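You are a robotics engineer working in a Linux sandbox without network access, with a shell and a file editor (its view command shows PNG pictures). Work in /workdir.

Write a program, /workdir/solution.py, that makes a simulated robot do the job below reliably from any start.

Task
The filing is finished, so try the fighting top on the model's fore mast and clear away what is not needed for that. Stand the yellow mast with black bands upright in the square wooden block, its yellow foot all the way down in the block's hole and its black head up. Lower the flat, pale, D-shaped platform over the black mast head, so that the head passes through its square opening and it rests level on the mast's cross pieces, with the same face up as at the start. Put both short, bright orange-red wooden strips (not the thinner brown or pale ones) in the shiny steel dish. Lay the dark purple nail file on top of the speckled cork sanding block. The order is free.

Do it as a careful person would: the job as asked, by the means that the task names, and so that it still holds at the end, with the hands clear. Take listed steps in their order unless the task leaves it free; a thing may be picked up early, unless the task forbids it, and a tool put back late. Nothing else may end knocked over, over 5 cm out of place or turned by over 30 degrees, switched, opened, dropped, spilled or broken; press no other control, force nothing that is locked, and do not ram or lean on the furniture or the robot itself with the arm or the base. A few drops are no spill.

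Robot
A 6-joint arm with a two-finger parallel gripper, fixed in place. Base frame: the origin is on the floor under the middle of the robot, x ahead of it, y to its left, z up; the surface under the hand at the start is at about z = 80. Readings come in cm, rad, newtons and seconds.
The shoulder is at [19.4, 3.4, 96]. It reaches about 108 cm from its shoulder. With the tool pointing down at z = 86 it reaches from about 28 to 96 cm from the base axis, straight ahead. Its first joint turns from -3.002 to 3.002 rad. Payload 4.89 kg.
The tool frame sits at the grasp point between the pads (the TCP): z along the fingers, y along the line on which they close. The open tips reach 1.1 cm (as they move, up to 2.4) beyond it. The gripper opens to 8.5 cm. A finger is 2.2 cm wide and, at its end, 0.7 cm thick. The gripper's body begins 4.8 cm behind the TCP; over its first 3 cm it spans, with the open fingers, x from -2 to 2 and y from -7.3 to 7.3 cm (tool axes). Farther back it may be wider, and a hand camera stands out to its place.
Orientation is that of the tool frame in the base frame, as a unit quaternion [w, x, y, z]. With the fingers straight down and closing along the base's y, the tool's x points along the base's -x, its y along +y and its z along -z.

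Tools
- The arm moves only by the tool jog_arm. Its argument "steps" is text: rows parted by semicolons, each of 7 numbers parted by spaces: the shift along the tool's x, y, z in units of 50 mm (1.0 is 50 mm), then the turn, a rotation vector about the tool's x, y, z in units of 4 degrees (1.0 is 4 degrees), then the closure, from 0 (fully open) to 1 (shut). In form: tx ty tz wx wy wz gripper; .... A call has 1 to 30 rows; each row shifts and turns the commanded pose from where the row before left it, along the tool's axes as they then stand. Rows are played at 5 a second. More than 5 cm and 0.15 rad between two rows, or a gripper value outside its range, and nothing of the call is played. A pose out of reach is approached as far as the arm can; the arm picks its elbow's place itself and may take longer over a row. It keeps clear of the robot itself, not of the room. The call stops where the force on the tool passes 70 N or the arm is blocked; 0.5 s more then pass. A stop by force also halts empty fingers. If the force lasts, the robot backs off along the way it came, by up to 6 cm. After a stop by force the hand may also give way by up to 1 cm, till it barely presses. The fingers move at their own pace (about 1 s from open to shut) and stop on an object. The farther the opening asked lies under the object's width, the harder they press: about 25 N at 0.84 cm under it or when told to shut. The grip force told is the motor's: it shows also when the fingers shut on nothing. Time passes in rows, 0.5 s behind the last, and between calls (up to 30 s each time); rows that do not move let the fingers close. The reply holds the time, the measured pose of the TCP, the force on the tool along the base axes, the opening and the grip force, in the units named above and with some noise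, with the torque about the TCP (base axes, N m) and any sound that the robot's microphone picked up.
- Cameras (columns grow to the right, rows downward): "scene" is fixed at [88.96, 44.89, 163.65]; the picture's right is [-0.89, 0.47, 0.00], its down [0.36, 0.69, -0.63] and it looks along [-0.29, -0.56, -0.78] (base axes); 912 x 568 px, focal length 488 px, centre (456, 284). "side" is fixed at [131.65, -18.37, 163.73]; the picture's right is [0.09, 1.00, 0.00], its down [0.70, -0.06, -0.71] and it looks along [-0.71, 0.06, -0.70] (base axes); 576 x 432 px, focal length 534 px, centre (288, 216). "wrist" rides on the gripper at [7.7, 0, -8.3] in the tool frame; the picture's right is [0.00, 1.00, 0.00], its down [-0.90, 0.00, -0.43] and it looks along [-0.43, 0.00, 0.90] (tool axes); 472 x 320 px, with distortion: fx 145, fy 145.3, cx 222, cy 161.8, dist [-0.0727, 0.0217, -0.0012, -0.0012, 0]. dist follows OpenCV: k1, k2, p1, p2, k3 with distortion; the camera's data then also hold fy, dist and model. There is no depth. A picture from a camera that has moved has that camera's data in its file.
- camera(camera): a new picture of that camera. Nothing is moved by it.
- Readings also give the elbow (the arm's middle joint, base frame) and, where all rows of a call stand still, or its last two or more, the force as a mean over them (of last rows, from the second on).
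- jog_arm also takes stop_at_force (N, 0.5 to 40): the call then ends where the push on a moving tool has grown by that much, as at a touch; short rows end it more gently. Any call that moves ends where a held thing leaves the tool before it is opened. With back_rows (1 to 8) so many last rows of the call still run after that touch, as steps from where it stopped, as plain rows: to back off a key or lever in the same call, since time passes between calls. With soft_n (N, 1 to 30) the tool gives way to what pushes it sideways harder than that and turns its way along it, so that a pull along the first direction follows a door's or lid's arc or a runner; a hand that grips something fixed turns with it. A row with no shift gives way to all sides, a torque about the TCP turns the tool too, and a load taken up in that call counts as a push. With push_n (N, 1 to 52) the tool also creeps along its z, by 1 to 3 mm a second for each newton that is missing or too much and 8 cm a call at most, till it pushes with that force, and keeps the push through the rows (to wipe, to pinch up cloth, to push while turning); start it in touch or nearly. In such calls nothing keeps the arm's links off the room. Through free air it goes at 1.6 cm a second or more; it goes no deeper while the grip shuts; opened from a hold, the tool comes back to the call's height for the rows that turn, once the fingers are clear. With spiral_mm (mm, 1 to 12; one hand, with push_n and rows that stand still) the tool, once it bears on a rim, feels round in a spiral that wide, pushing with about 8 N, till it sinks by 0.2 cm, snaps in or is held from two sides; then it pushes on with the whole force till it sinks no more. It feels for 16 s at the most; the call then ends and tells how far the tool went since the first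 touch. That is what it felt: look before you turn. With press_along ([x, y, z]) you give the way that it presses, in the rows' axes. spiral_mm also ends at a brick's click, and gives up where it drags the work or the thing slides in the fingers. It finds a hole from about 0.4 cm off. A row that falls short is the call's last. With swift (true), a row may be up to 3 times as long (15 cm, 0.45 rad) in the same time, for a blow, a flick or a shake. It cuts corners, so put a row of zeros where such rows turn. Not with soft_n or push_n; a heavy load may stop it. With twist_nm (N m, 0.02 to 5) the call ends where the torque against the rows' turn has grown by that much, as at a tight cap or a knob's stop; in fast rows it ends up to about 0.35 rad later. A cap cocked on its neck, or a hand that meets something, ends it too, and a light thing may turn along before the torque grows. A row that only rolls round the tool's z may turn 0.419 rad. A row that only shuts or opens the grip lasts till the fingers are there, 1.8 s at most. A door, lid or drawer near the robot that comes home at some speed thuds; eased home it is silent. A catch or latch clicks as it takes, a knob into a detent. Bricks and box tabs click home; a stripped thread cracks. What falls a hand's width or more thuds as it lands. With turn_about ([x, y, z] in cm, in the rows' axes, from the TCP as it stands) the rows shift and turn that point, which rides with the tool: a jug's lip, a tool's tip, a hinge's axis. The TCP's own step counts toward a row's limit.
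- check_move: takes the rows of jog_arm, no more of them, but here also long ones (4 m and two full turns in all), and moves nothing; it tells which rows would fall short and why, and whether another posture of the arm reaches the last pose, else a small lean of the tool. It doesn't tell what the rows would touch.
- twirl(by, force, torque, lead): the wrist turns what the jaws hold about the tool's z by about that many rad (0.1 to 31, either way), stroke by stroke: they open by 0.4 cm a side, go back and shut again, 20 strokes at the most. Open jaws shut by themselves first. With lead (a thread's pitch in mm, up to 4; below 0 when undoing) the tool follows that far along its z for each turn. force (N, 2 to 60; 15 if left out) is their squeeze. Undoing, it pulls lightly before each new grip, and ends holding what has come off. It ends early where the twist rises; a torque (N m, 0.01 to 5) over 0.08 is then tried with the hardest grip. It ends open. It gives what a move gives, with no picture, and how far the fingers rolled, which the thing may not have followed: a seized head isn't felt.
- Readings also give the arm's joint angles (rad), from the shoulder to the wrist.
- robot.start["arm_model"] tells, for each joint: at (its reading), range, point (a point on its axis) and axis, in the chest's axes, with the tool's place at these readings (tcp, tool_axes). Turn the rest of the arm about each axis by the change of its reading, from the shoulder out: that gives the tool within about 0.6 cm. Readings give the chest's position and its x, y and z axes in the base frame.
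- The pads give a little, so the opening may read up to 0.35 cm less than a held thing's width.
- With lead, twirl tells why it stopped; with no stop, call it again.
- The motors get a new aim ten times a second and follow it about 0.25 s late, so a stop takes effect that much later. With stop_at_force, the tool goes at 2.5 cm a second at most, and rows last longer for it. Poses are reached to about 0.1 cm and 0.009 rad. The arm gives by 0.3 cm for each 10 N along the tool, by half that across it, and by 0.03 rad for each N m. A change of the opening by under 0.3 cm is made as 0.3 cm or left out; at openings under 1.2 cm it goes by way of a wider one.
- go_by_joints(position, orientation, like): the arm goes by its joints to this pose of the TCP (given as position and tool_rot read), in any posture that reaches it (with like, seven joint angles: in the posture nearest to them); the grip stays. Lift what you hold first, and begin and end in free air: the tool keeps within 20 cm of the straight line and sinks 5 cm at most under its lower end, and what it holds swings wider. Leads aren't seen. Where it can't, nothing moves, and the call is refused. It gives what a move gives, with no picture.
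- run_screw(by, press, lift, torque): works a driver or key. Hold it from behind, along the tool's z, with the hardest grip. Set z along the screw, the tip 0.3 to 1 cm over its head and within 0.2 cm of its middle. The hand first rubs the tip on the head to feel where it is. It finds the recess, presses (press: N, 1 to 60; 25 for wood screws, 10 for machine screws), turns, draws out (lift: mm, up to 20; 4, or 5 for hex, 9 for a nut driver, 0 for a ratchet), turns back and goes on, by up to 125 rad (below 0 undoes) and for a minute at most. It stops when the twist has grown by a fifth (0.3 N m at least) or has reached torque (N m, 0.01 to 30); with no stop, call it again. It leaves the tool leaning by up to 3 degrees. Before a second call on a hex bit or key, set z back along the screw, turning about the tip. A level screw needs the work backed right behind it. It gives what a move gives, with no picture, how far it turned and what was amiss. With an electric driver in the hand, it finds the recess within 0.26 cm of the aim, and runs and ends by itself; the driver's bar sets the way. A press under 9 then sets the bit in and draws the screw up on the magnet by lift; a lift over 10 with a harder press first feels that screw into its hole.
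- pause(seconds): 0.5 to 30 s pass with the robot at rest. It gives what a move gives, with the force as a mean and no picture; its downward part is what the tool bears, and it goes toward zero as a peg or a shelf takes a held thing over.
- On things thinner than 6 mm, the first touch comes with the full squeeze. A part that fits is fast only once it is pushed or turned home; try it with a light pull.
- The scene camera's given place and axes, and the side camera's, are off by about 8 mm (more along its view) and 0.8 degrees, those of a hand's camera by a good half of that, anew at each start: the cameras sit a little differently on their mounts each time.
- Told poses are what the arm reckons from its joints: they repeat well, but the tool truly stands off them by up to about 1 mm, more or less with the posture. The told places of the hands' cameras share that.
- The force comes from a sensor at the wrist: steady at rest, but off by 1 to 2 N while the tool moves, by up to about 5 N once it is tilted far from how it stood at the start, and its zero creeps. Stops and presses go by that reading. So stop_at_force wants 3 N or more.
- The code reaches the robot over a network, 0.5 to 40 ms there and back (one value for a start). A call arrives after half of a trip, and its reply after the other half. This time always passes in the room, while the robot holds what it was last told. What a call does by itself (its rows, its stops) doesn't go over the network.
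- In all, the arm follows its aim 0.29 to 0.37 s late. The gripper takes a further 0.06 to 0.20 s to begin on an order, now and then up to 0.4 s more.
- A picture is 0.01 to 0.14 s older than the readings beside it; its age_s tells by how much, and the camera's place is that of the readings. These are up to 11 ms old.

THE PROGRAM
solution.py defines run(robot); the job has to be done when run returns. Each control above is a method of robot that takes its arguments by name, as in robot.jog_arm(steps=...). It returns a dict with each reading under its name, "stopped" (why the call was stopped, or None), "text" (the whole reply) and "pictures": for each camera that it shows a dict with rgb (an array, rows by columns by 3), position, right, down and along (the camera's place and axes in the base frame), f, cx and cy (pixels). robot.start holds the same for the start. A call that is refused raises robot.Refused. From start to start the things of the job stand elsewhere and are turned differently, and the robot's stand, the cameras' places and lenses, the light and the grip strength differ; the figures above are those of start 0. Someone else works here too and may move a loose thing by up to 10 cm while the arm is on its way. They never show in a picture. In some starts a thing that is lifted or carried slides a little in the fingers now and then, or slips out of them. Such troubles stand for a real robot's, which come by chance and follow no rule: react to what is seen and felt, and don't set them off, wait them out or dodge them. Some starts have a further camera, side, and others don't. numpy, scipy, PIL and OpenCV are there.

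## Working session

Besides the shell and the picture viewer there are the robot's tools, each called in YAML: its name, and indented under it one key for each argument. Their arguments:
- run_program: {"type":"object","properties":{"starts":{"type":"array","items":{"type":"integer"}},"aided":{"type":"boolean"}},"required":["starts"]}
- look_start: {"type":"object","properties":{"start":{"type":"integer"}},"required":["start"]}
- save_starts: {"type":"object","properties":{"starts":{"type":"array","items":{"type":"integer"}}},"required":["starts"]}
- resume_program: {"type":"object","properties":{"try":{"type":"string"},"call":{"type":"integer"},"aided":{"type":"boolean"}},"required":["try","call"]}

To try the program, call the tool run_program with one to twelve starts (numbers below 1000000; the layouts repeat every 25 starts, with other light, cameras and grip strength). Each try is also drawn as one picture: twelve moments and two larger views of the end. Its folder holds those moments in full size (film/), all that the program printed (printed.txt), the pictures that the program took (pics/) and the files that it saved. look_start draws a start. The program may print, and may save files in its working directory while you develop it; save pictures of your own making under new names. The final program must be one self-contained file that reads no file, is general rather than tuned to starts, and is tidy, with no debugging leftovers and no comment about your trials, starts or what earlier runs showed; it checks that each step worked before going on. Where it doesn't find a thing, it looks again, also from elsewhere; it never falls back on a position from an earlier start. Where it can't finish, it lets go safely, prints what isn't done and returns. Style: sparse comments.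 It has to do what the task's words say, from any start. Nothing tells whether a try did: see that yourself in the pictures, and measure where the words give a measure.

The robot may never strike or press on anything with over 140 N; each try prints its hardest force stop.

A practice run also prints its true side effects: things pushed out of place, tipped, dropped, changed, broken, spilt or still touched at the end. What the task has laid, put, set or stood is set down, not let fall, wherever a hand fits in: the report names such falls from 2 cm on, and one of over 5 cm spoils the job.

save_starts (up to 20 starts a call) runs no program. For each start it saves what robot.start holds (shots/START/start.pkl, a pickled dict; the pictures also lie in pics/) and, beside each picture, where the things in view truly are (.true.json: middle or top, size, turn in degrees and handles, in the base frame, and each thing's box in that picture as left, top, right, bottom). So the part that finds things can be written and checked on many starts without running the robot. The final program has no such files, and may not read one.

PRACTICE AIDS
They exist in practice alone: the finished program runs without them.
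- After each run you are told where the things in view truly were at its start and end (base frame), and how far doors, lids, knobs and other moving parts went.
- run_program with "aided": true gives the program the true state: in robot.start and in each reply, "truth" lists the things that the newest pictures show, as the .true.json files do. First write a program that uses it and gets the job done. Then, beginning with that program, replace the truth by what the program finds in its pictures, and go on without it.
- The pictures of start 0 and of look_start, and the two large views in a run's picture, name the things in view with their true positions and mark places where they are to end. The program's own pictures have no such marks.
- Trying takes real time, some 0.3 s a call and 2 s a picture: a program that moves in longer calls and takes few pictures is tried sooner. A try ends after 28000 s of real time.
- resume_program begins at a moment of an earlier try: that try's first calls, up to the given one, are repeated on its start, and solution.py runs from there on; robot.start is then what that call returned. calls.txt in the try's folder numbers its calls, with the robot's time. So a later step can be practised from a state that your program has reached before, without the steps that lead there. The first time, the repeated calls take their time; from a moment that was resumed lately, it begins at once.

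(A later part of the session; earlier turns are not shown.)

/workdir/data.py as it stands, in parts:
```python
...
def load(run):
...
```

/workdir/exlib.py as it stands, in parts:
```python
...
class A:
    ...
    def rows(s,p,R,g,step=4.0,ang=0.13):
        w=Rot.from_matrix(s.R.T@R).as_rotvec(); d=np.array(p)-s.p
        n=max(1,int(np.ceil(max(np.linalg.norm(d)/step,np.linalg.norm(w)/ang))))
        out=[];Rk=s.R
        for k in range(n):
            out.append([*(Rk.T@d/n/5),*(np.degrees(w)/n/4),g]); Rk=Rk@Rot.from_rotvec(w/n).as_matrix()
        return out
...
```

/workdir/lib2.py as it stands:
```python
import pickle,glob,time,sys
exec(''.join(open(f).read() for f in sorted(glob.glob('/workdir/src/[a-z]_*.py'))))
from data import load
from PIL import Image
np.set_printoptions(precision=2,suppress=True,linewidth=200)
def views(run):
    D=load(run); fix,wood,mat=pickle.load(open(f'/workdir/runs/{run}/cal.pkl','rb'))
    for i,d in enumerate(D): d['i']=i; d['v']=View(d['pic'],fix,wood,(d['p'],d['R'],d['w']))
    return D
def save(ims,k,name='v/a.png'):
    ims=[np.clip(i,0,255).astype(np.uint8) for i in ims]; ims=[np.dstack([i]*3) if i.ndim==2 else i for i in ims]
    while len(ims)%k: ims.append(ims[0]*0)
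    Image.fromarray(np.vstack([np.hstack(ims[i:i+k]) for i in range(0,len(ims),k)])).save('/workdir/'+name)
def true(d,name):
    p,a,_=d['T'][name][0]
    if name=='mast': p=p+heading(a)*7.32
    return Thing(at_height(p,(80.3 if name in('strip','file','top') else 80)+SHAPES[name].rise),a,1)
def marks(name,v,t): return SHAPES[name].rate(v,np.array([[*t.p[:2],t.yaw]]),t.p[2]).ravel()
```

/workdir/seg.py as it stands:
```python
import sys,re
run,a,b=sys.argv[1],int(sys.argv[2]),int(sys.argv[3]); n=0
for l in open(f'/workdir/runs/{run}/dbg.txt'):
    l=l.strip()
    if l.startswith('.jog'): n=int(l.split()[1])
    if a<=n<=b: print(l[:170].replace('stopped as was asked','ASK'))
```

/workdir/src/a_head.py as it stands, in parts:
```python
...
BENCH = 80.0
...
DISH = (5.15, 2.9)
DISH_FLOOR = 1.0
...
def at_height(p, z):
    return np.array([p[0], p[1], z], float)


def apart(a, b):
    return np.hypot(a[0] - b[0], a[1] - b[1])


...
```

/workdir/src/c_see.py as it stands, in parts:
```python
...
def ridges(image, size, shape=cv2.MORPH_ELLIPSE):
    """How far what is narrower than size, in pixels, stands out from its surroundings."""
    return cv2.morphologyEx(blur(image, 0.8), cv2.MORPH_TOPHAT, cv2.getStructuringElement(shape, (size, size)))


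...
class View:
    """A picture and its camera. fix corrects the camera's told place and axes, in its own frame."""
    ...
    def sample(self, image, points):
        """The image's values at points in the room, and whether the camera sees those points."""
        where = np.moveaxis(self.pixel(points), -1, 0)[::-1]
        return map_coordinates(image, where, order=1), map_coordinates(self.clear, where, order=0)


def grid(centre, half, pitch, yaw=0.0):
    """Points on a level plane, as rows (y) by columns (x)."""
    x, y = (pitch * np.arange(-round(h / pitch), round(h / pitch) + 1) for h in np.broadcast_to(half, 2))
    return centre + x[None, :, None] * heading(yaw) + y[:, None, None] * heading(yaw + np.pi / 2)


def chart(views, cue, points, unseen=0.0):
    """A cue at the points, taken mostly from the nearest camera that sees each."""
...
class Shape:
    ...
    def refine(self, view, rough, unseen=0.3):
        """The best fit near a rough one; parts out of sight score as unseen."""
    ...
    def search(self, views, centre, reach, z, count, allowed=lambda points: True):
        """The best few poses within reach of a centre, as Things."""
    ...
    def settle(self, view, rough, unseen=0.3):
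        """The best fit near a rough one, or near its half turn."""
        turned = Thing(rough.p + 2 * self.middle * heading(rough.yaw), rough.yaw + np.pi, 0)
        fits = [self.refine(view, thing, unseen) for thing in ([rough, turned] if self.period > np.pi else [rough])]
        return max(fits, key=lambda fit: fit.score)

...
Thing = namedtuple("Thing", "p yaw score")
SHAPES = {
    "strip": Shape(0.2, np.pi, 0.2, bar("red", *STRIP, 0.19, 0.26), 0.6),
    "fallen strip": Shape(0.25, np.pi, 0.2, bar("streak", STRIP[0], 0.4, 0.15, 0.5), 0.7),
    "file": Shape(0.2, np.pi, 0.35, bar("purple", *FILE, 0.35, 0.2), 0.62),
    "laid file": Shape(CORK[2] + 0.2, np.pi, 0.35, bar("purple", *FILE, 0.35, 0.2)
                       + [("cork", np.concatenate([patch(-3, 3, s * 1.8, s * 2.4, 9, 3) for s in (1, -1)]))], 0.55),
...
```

View /workdir/v/a.png

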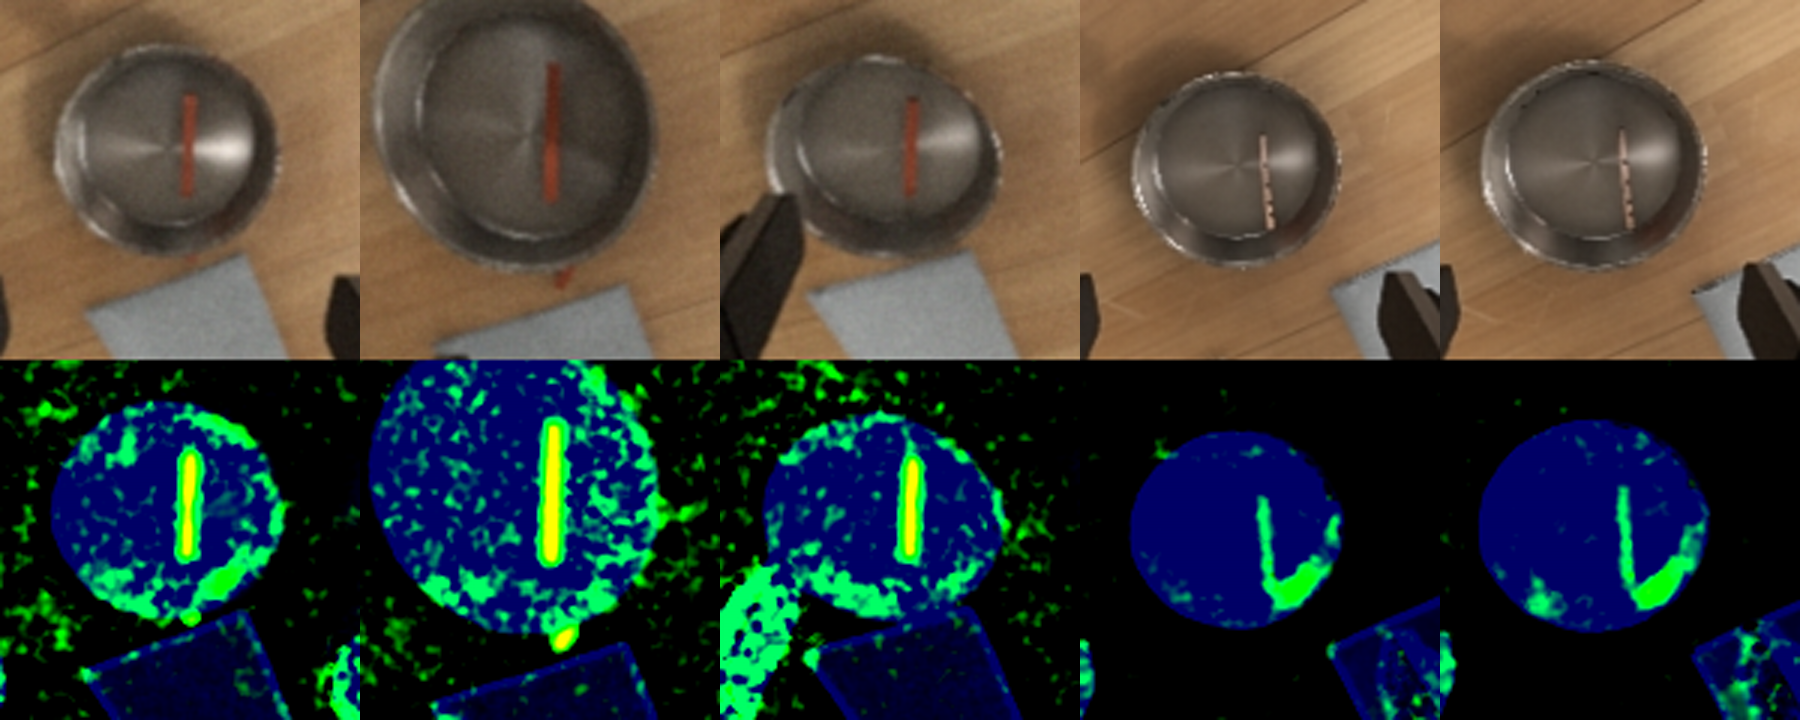

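```bash
cd /workdir && python3 seg.py 015_start27 84 108 | grep -v '^.pic' | cut -c1-150 | head -60; cat > t35.py <<'E'
from lib2 import *
D=views('015_start27')
k=[d['i'] for d in D if 'file' in d['tag']]
print([(d['i'],d['tag'][-22:]) for d in D if 'file' in d['tag']][:10])
ims=[]
for i in k[1:7]:
    d=D[i]; v=d['v']; print(i,d['T']['file'])
    ims.append(cv2.resize(v.rgb,None,fx=1.4,fy=1.4,interpolation=cv2.INTER_CUBIC))
save(ims,3)
E
python3 -W ignore t35.py
```

```text
.jog 84 4 4.0 t 158.2 [83.45, -28.52, 83.17] F [0.1, -0.6, 0.5] w 2.89
.jog 85 17 3.0 t 160.3 [83.48, -28.55, 82.67] F [0.5, -0.4, 0.8] w 2.89 stopped in row 8: the force on the tool changed by as much as was aske
.jog 86 2  t 161.4 [83.48, -28.55, 82.67] F [-0.1, -0.3, 2.8] w 2.89
.jog 87 2  t 162.9 [83.49, -28.52, 82.72] F [-0.2, 0.5, 4.1] w 1.94
.jog 88 2  t 164.0 [83.42, -28.52, 85.56] F [0.6, -0.2, -0.6] w 1.94
.jog 89 15  t 165.9 [85.26, -17.06, 89.9] F [0.4, -0.7, -0.4] w 0.0 stopped in row 7: the held thing left the tool; the commanded pose is
!! lay_file Dropped it slipped out of the fingers
.jog 90 5  t 167.6 [85.23, -17.08, 93.87] F [0.6, -0.1, -0.6] w 0.0
.jog 91 1  t 169.7 [85.24, -17.08, 93.89] F [0.4, -0.3, -0.6] w 8.47
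= file_laid  False
> lay_file  #91 t170
.jog 92 10  t 172.4 [83.97, -24.83, 91.44] F [0.3, -0.1, 0.0] w 8.47
~MOVED file [ 79.6 -21.3  81. ] -24.0 5
.jog 94 26  t 178.4 [79.79, -21.53, 91.52] F [0.9, 0.1, 0.0] w 8.47
= inspect file ([ 80.08 -21.21  80.5 ] 158.0 s0.83 ERR [-0.41 -0.26] 2.0, )
> pick file #95 t178
= choose_grasp file Grasp[6.   0.   0.   1.9  2.9  0.36]
.jog 96 1  t 180.3 [79.8, -21.52, 91.52] F [0.6, 0.1, -0.2] w 2.96
.jog 97 18  t 184.7 [74.45, -19.0, 85.17] F [0.3, -0.1, 0.1] w 2.96
> grip file #97 t185
!! confirm Trouble the nail file is not where it was
.jog 99 5  t 186.4 [74.48, -18.98, 89.15] F [0.6, 0.0, -0.2] w 2.96
.jog 100 1  t 188.1 [74.48, -18.98, 89.16] F [0.5, -0.1, -0.4] w 8.51
= file_laid  False
> lay_file  #100 t188
.jog 101 18  t 192.4 [80.06, -21.22, 91.45] F [0.1, 0.0, -0.4] w 8.51
= inspect file ([ 80.05 -21.21  80.5 ] 157.8 s0.81 ERR [-0.38 -0.25] 1.8, )
> pick file #102 t192
= choose_grasp file Grasp[6.   0.   0.   1.9  2.9  0.36]
.jog 103 1  t 194.3 [80.05, -21.23, 91.46] F [0.5, -0.2, -0.1] w 2.89
.jog 104 19  t 198.9 [74.49, -18.96, 85.18] F [0.4, -0.4, 0.5] w 2.89
> grip file #104 t199
!! confirm Trouble the nail file is not where it was
.jog 106 5  t 200.6 [74.5, -18.97, 89.18] F [0.4, -0.1, -0.3] w 2.89
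.jog 107 1  t 202.3 [74.5, -18.97, 89.17] F [0.5, -0.3, -0.4] w 8.51
= file_laid  False
> lay_file  #107 t202
.jog 108 18  t 206.6 [79.99, -21.25, 91.46] F [-0.2, 0.2, -0.4] w 8.51
= inspect file ([ 80.09 -21.18  80.5 ] 158.1 s0.89 ERR [-0.41 -0.3 ] 2.1, )
> pick file #109 t207
= choose_grasp file Grasp[6.   0.   0.   1.9  2.9  0.36]
[(22, 'lay_file/inspect cork'), (23, 'lay_file/inspect file'), (24, 'grip file/confirm file'), (25, 'lay_file/inspect file'), (26, 'lay_file/inspect file'), (27, 'grip file/confirm file'), (28, 'lay_file/inspect file'), (29, 'grip file/confirm file'), (30, 'lay_file/inspect file'), (31, 'grip file/confirm file')]
23 [(array([ 80. , -23.5,  80.5]), np.float64(-0.9948376736367679), 0)]
24 [(array([ 80. , -23.5,  80.5]), np.float64(-0.9948376736367679), 0)]
25 [(array([ 79.6, -21.3,  81. ]), np.float64(-0.4188790204786391), 5)]
26 [(array([ 79.6, -21.3,  81. ]), np.float64(-0.4188790204786391), 5)]
27 [(array([ 79.6, -21.3,  81. ]), np.float64(-0.4188790204786391), 5)]
28 [(array([ 79.6, -21.3,  81. ]), np.float64(-0.4188790204786391), 5)]
```

View /workdir/v/a.png

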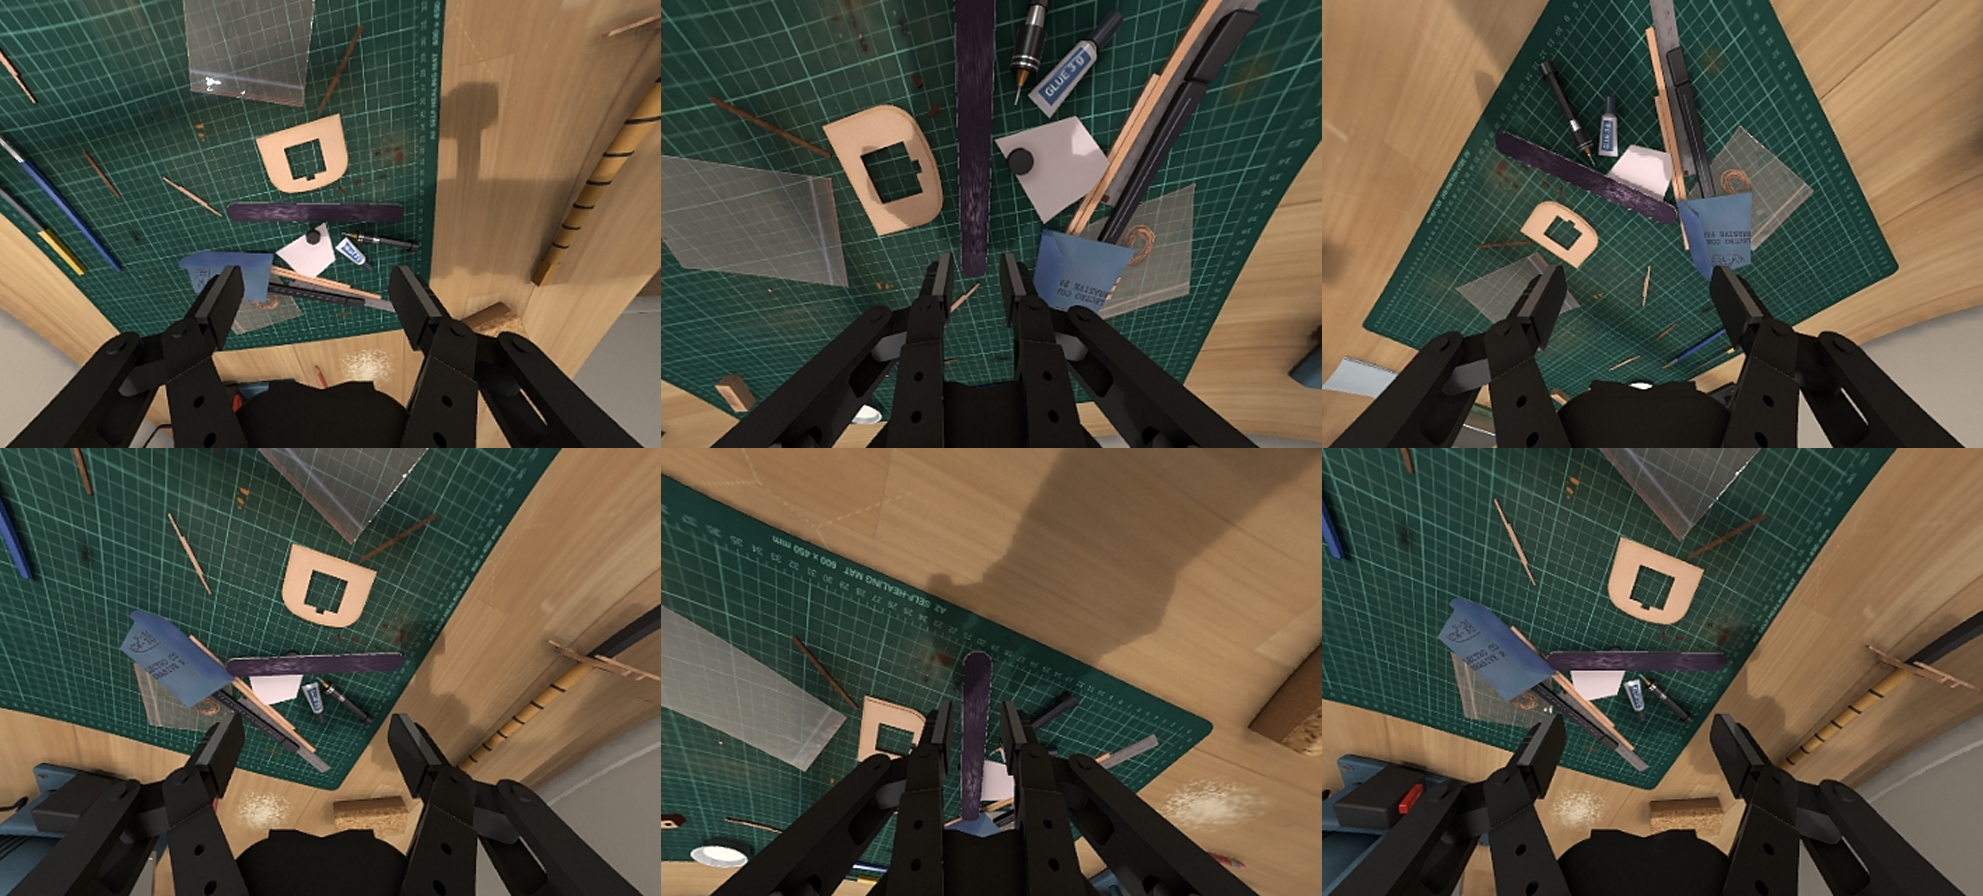

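```bash
cd /workdir && grep -n -i "moved\|!!\|> take_mast\|> park\|> pick" runs/015_start34/dbg.txt | cut -c1-140; cat > t36.py <<'E'
from lib2 import *
D=views('015_start34')
last={}
for d in D:
    for t in d['truth'] or []:
        if 'batten' in t['name']:
            key=t['name']; p=np.array(t.get('centre',t.get('top')))
            L=last.setdefault(key,[])
            if not any(np.linalg.norm(p-q)<0.3 and abs(y-t['yaw'])<4 for q,y in L):
                L.append((p,t['yaw'])); print(d['i'],d['tag'][-40:],key,p,t['yaw'],t.get('size'))
E
python3 -W ignore t36.py; cat runs/015_start34/printed.txt
```

```text
38: > pick strip #21 t48
64:  ~MOVED strip [ 24.3 -37.9  81.1] -60.0 0
81: > pick strip #48 t88
95:!! clear_strip Dropped it slipped out of the fingers
100:  ~MOVED strip [ 25.6 -36.   81.1] 135.0 180
118: > pick file #67 t123
144: ~MOVED file [86.  23.  83.2] -4.0 0
161: > take_mast  #91 t167
168:  > pick mast #93 t171
182: !! come_to_block Dropped it slipped out of the fingers
189:  ~MOVED mast [63.3  3.9 81.8] 44.0 85
194: > take_mast  #109 t198
198:  > pick mast #111 t204
214: !! come_to_block Dropped it slipped out of the fingers
221:  ~MOVED mast [71.1 -2.  82.3] 4.0 83
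226: > take_mast  #128 t236
234:  > pick mast #134 t248
274:  ~MOVED mast [ 42.4 -21.2  95.6] 135.0 0
290: > pick top #166 t305
304: !! find_head Dropped it slipped out of the fingers
312:  ~MOVED top [ 74.7 -21.1  80.6] -97.0 3
314: > pick top #180 t324
343:  ~MOVED top [ 42.3 -21.3 105.2] 45.0 0
1 sweep walnut batten [ 69.2 -21.4  80.4] -174.0 [6.6, 0.3, 0.2]
4 sweep short walnut batten [ 88.3 -35.9  80.4] -127.0 [4.8, 0.3, 0.2]
45 fit_top/inspect top walnut batten [ 69.2 -21.7  80.5] -174.0 [6.6, 0.3, 0.2]
Done.
```

View /workdir/runs/015_start34/film.png

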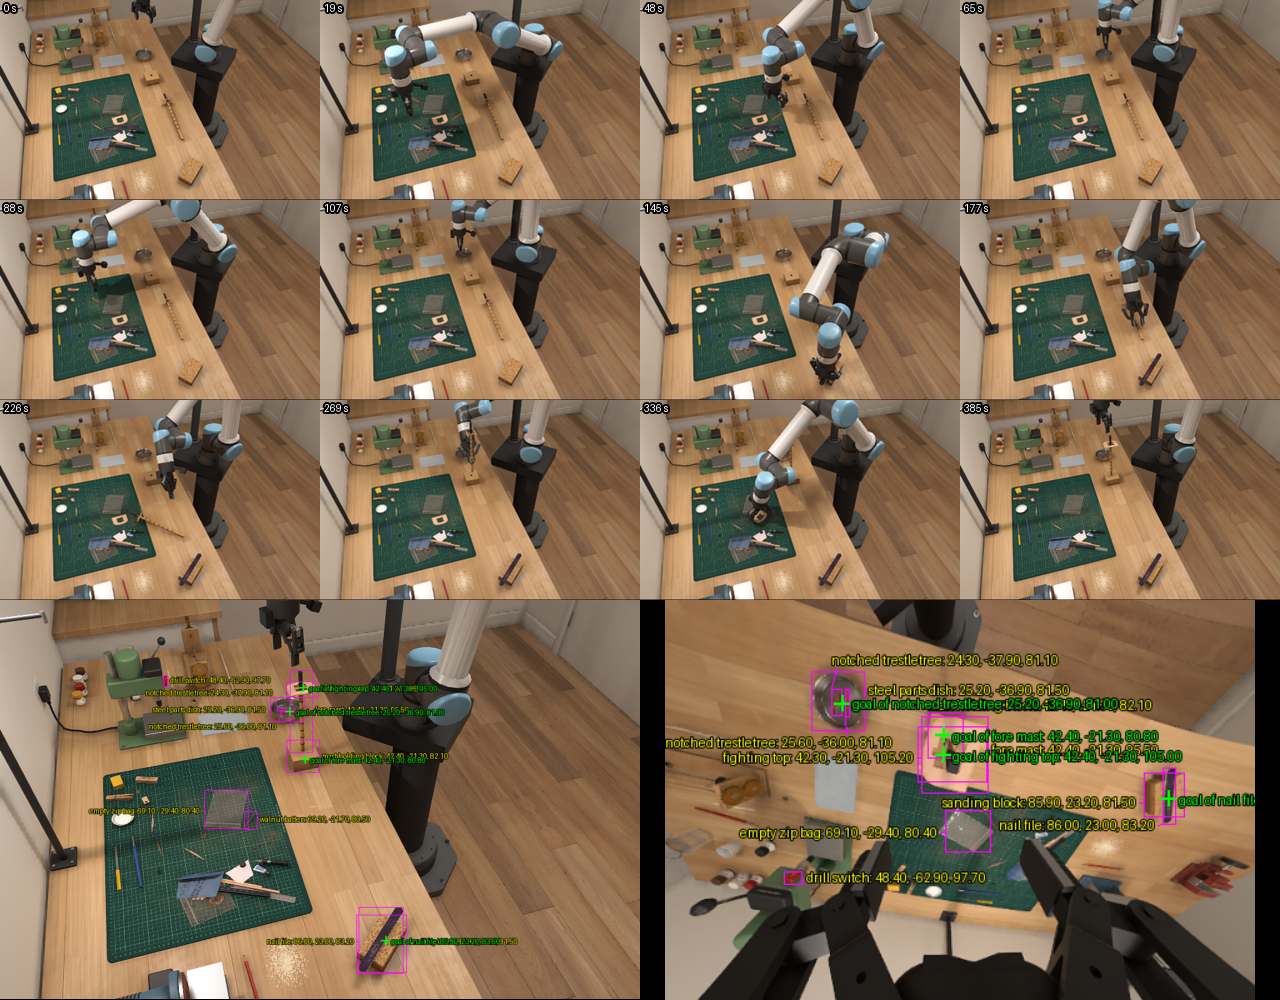

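```bash
cd /workdir && cat > t37.py <<'E'
from lib2 import *
import os, multiprocessing as mp
def job(run):
    cv2.setNumThreads(1)
    out=[]; seen={}
    for d in views(run):
        if not d['tag'].endswith('inspect dish') or 'dish' not in d['seen']: continue
        v=d['v']; t=true(d,'dish'); 
        if apart(d['p'],t.p)>4: continue
        dish=SHAPES['dish'].refine(v,t)
        ins=[s for s in d['T']['strip'] if apart(s[0],t.p)<4.2 and s[0][2]>80.8]
        key=tuple(sorted(round(s[0][0],1) for s in ins)); seen[key]=seen.get(key,0)+1
        if seen[key]>2: continue
        floor=at_height(dish.p,BENCH+DISH_FLOOR+0.3); points=grid(floor,DISH[0],0.1)
        red=chart([v],'red',points)[np.linalg.norm(points-floor,axis=-1)<DISH[0]-0.7].sum()*0.01/2.7
        sh=SHAPES['fallen strip']
        fits=[sh.settle(v,r) for r in sh.search([v],floor,3.6,floor[2],4)]
        out.append((run,d['i'],[s[2] for s in ins],red,dish.score,[(round(float(f.score),2),round(min([apart(f.p,s[0]) for s in ins]+[9]),1)) for f in fits]))
    return out
runs=[r for r in sorted(os.listdir('runs')) if any(r.startswith(p) for p in sys.argv[1:]) and os.path.exists(f'runs/{r}/cal.pkl')]
with mp.Pool(2) as P: R=sum(P.map(job,runs,1),[])
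for n in (0,1,2):
    r=[x for x in R if len(x[2])==n and 90 not in x[2]]; a=np.array([x[3] for x in r])
    print(n,len(r),'red',np.percentile(a,[0,5,50,95,100]))
print('side:',[x for x in R if 90 in x[2]])
print('junk',sorted([(s,x[0],x[1]) for x in R for s,dd in x[5] if dd>1.2],reverse=True)[:12])
print('true',np.percentile([s for x in R for s,dd in x[5] if dd<0.5],[0,5,25,50]))
print('dish',sorted([(round(float(x[4]),2),x[0],x[1]) for x in R])[:10])
E
python3 -W ignore t37.py 011 012 013 014 015
```

```text
0 35 red [0. 0. 0. 0. 0.]
1 41 red [0.68 0.72 0.98 1.07 1.31]
2 28 red [1.5  1.56 1.93 2.06 2.08]
side: [('011_start2', 36, [0, 90], np.float32(0.9199873), np.float32(0.88646364), [(0.77, np.float64(0.2)), (0.88, np.float64(0.2)), (0.45, np.float64(2.7)), (0.37, np.float64(1.5))]), ('011_start2', 62, [0, 90], np.float32(0.9879668), np.float32(0.87196875), [(0.87, np.float64(0.2)), (0.74, np.float64(0.2)), (0.47, np.float64(2.7)), (0.42, np.float64(0.8))]), ('011_start9', 73, [90, 0], np.float32(1.0129325), np.float32(0.899577), [(0.79, np.float64(0.5)), (0.67, np.float64(0.1)), (0.42, np.float64(0.8)), (0.37, np.float64(3.2))]), ('011_start9', 89, [90, 0], np.float32(1.0164492), np.float32(0.90125126), [(0.7, np.float64(0.7)), (0.65, np.float64(0.1)), (0.34, np.float64(3.0)), (0.38, np.float64(0.8))]), ('014_start10', 24, [90, 0], np.float32(0.9980376), np.float32(0.86663735), [(0.72, np.float64(0.3)), (0.87, np.float64(0.0)), (0.38, np.float64(2.7)), (0.42, np.float64(2.0))]), ('014_start10', 46, [90, 0], np.float32(1.0221499), np.float32(0.8498133), [(0.86, np.float64(0.0)), (0.68, np.float64(0.3)), (0.32, np.float64(1.7)), (0.39, np.float64(2.7))]), ('014_start9', 20, [0, 90], np.float32(1.0131463), np.float32(0.8450385), [(0.58, np.float64(0.6)), (0.58, np.float64(0.1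)), (0.42, np.float64(3.4)), (0.44, np.float64(0.8))]), ('014_start9', 60, [0, 90], np.float32(0.99483305), np.float32(0.8793909), [(0.74, np.float64(0.3)), (0.59, np.float64(0.2)), (0.32, np.float64(2.3)), (0.28, np.float64(0.8))]), ('015_start12', 12, [90], np.float32(0.0), np.float32(0.8372363), [(0.84, np.float64(0.1)), (0.63, np.float64(1.2))]), ('015_start12', 17, [90, 180], np.float32(1.250679), np.float32(0.5896045), [(0.31, np.float64(0.6)), (0.4, np.float64(1.5)), (0.37, np.float64(1.4)), (0.4, np.float64(1.2))]), ('015_start12', 18, [90, 180], np.float32(1.2086805), np.float32(0.6864555), [(0.34, np.float64(0.5)), (0.44, np.float64(1.4)), (0.36, np.float64(1.1)), (0.35, np.float64(1.8))])]
junk [(0.6, '015_start14', 12), (0.6, '015_start0', 17), (0.58, '015_start14', 12), (0.57, '015_start33', 40), (0.56, '015_start0', 8), (0.55, '015_start33', 40), (0.55, '015_start0', 17), (0.54, '015_start0', 12), (0.53, '015_start7', 18), (0.53, '015_start14', 8), (0.53, '015_start0', 12), (0.52, '015_start0', 12)]
true [0.29 0.45 0.6  0.71]
dish [(0.59, '015_start12', 17), (0.69, '015_start12', 18), (0.69, '015_start13', 184), (0.7, '015_start1', 36), (0.73, '015_start13', 229), (0.74, '015_start7', 18), (0.75, '014_start2', 44), (0.76, '014_start4', 17), (0.76, '015_start7', 42), (0.77, '011_start4', 8)]
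```

```bash
cd /workdir && cat > t38.py <<'E'
from lib2 import *
import os, multiprocessing as mp
def job(run):
    cv2.setNumThreads(1)
    out=[]; seen={}
    for d in views(run):
        if not d['tag'].endswith('inspect dish') or 'dish' not in d['seen']: continue
        v=d['v']; t=true(d,'dish'); 
        if apart(d['p'],t.p)>4: continue
        ins=[s for s in d['T']['strip'] if apart(s[0],t.p)<4.2 and s[0][2]>80.8]
        key=tuple(sorted(round(s[0][0],1) for s in ins)); seen[key]=seen.get(key,0)+1
        if seen[key]>2: continue
        v.cues={}
        out.append((run,d['i'],ins,SHAPES['dish'].refine(v,t),d['pic'],(d['p'],d['R'],d['w']),pickle.load(open(f'runs/{run}/cal.pkl','rb'))[:2]))
    return out
runs=[r for r in sorted(os.listdir('runs')) if any(r.startswith(p) for p in sys.argv[1:]) and os.path.exists(f'runs/{r}/cal.pkl')]
with mp.Pool(2) as P: R=sum(P.map(job,runs,1),[])
pickle.dump([(a,b,c,tuple(d),e,f,g) for a,b,c,d,e,f,g in R],open('dish.pkl','wb'))
E
python3 -W ignore t38.py 011 012 013 014 015; cat > t39.py <<'E'
from lib2 import *
R=pickle.load(open('dish.pkl','rb')); ims=[]; rows=[]
for run,i,ins,dish,pic,hand,(fix,wood) in R:
    v=View(pic,fix,wood,hand); dish=Thing(*dish)
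    floor=at_height(dish.p,BENCH+DISH_FLOOR+0.3); points=grid(floor,6,0.05)
    red=chart([v],'red',points)[np.linalg.norm(points-floor,axis=-1)<DISH[0]-0.7].sum()*0.0025/2.7
    tl=[s[2] for s in ins]
    if (90 in tl and run not in rows) or (len(tl)==1 and not 0.72<red<1.1) or (len(tl)==2 and 90 not in tl and red<1.58) or (run,i)==('015_start12',17):
        rows.append(run); print(run,i,tl,'%.2f'%red)
        im=np.dstack([v.sample(v.rgb[...,c],points)[0] for c in range(3)])
        p=v.sample(v.red+v.blue,points)[0]
        ims.append(np.vstack([im,np.dstack([(p+0.1)*600]*3)]))
save(ims[:16],8)
E
python3 -W ignore t39.py
```

```text
011_start2 36 [0, 90] 0.92
011_start4 62 [0] 0.72
011_start4 71 [0] 0.70
011_start9 73 [90, 0] 1.01
014_start10 24 [90, 0] 1.00
014_start4 17 [0, 0] 1.53
014_start4 36 [0, 0] 1.50
014_start5 12 [0] 0.68
014_start9 20 [0, 90] 1.01
015_start12 12 [90] 0.00
015_start12 17 [90, 180] 1.25
015_start13 184 [0] 1.23
015_start13 229 [0] 1.31
```

View /workdir/v/a.png

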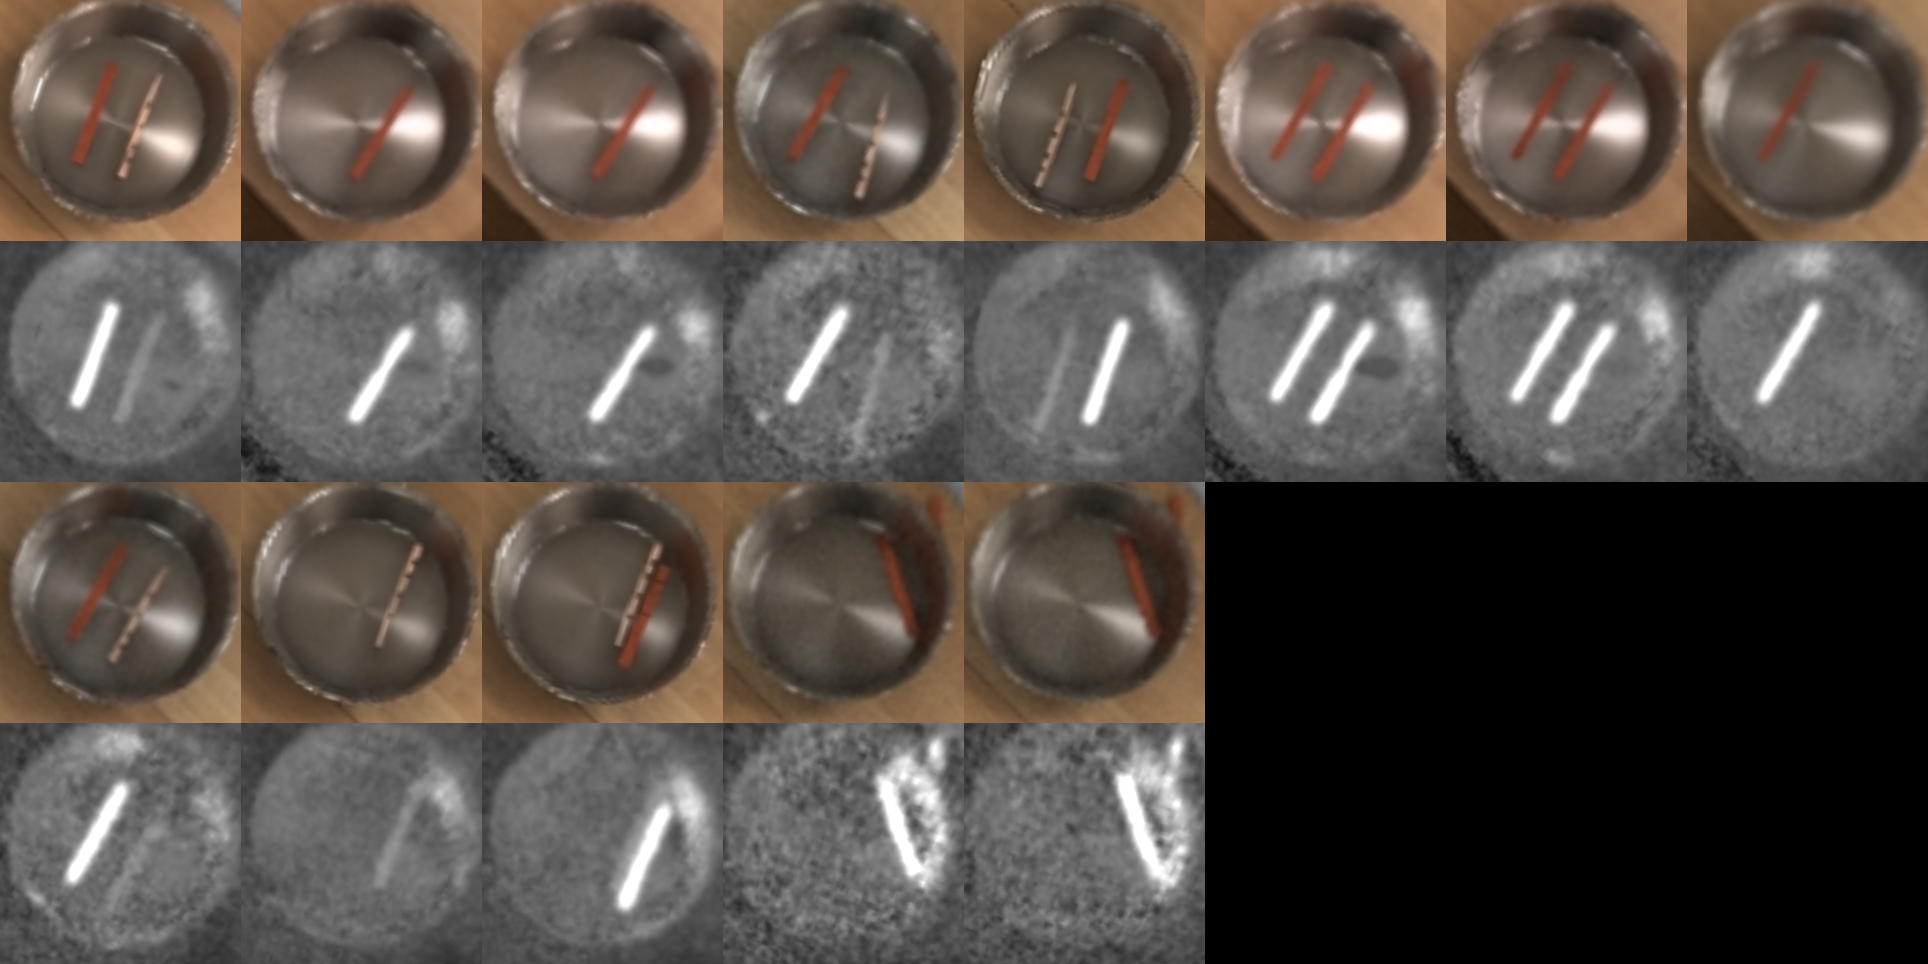

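```bash
cd /workdir && cat > t40.py <<'E'
from lib2 import *
import os, multiprocessing as mp
def job(run):
    out=[]; seen={}
    for d in views(run):
        if 'inspect' not in d['tag'] and 'confirm' not in d['tag']: continue
        for s in d['seen'].get('strip',[]):
            if s[2]!=90 or apart(s[0],d['p'])>7 or d['w']<1: continue
            key=round(s[0][0]); seen[key]=seen.get(key,0)+1
            if seen[key]>4: continue
            out.append((run,d['i'],d['tag'],s,d['pic'],(d['p'],d['R'],d['w']),pickle.load(open(f'runs/{run}/cal.pkl','rb'))[:2]))
    return out
runs=[r for r in sorted(os.listdir('runs')) if any(r.startswith(p) for p in sys.argv[1:]) and os.path.exists(f'runs/{r}/cal.pkl')]
with mp.Pool(2) as P: R=sum(P.map(job,runs,1),[])
pickle.dump(R,open('pale.pkl','wb'))
ims=[]
for run,i,tag,s,pic,hand,(fix,wood) in R:
    print(run,i,tag[-25:],s[0])
    if s[0][2]>81: continue
    v=View(pic,fix,wood,hand); points=grid(s[0],5,0.05)
    im=np.dstack([v.sample(v.rgb[...,c],points)[0] for c in range(3)])
    g=lambda x:np.dstack([v.sample(x,points)[0]]*3)
    ims.append(np.vstack([im,g(ridges(v.red+v.blue,17))*1500,g(ridges(np.log(v.rgb[...,2]+8),9))*600]))
save(ims[:20],10)
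E
python3 -W ignore t40.py 01 00
```

```text
011_start2 32 trip/inspect fallen strip [ 73.  -43.1  80.5]
011_start2 33 trip/inspect fallen strip [ 73.  -43.1  80.5]
011_start2 34 trip/confirm fallen strip [ 73.  -43.1  80.5]
011_start2 36 rips_cleared/inspect dish [ 26.8 -48.5  81.2]
011_start2 62 rips_cleared/inspect dish [ 26.8 -48.5  81.2]
011_start2 83 rips_cleared/inspect dish [ 26.8 -48.5  81.2]
011_start3 20 clear_strip/inspect strip [ 52.7 -54.2  80.5]
011_start5 72 clear_strip/inspect strip [ 73.1 -51.8  80.5]
011_start5 74 clear_strip/inspect strip [ 73.1 -51.8  80.5]
011_start5 81 clear_strip/inspect strip [ 73.1 -51.8  80.5]
011_start5 91 clear_strip/inspect strip [ 73.1 -51.8  80.5]
011_start6 21 clear_strip/inspect strip [ 89.8 -32.2  80.5]
011_start9 21 trip/inspect fallen strip [ 43.1 -37.6  80.2]
011_start9 22 trip/confirm fallen strip [ 43.1 -37.6  80.2]
011_start9 24 trip/inspect fallen strip [ 43.1 -37.6  80.2]
011_start9 25 trip/confirm fallen strip [ 43.1 -37.6  80.2]
011_start9 73 rips_cleared/inspect dish [ 26.7 -35.6  81.2]
011_start9 74 trip/inspect fallen strip [ 26.7 -35.6  81.2]
011_start9 89 rips_cleared/inspect dish [ 26.7 -35.6  81.2]
011_start9 125 rips_cleared/inspect dish [ 26.7 -35.6  81.2]
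014_start10 21 trip/inspect fallen strip [ 33.8 -44.2  80.2]
014_start10 22 trip/confirm fallen strip [ 33.8 -44.2  80.2]
014_start10 24 rips_cleared/inspect dish [ 19.6 -41.4  81.2]
014_start10 46 rips_cleared/inspect dish [ 19.6 -41.4  81.2]
014_start9 17 trip/inspect fallen strip [ 68.3 -16.3  80.5]
014_start9 18 trip/confirm fallen strip [ 68.3 -16.3  80.5]
014_start9 20 rips_cleared/inspect dish [ 26.1 -36.3  81.2]
014_start9 60 rips_cleared/inspect dish [ 26.1 -36.3  81.2]
015_start12 12 rips_cleared/inspect dish [ 22.8 -51.5  81.2]
015_start12 13 trip/inspect fallen strip [ 22.8 -51.5  81.2]
015_start12 17 rips_cleared/inspect dish [ 22.8 -51.5  81.2]
015_start12 18 rips_cleared/inspect dish [ 22.8 -51.5  81.2]
```

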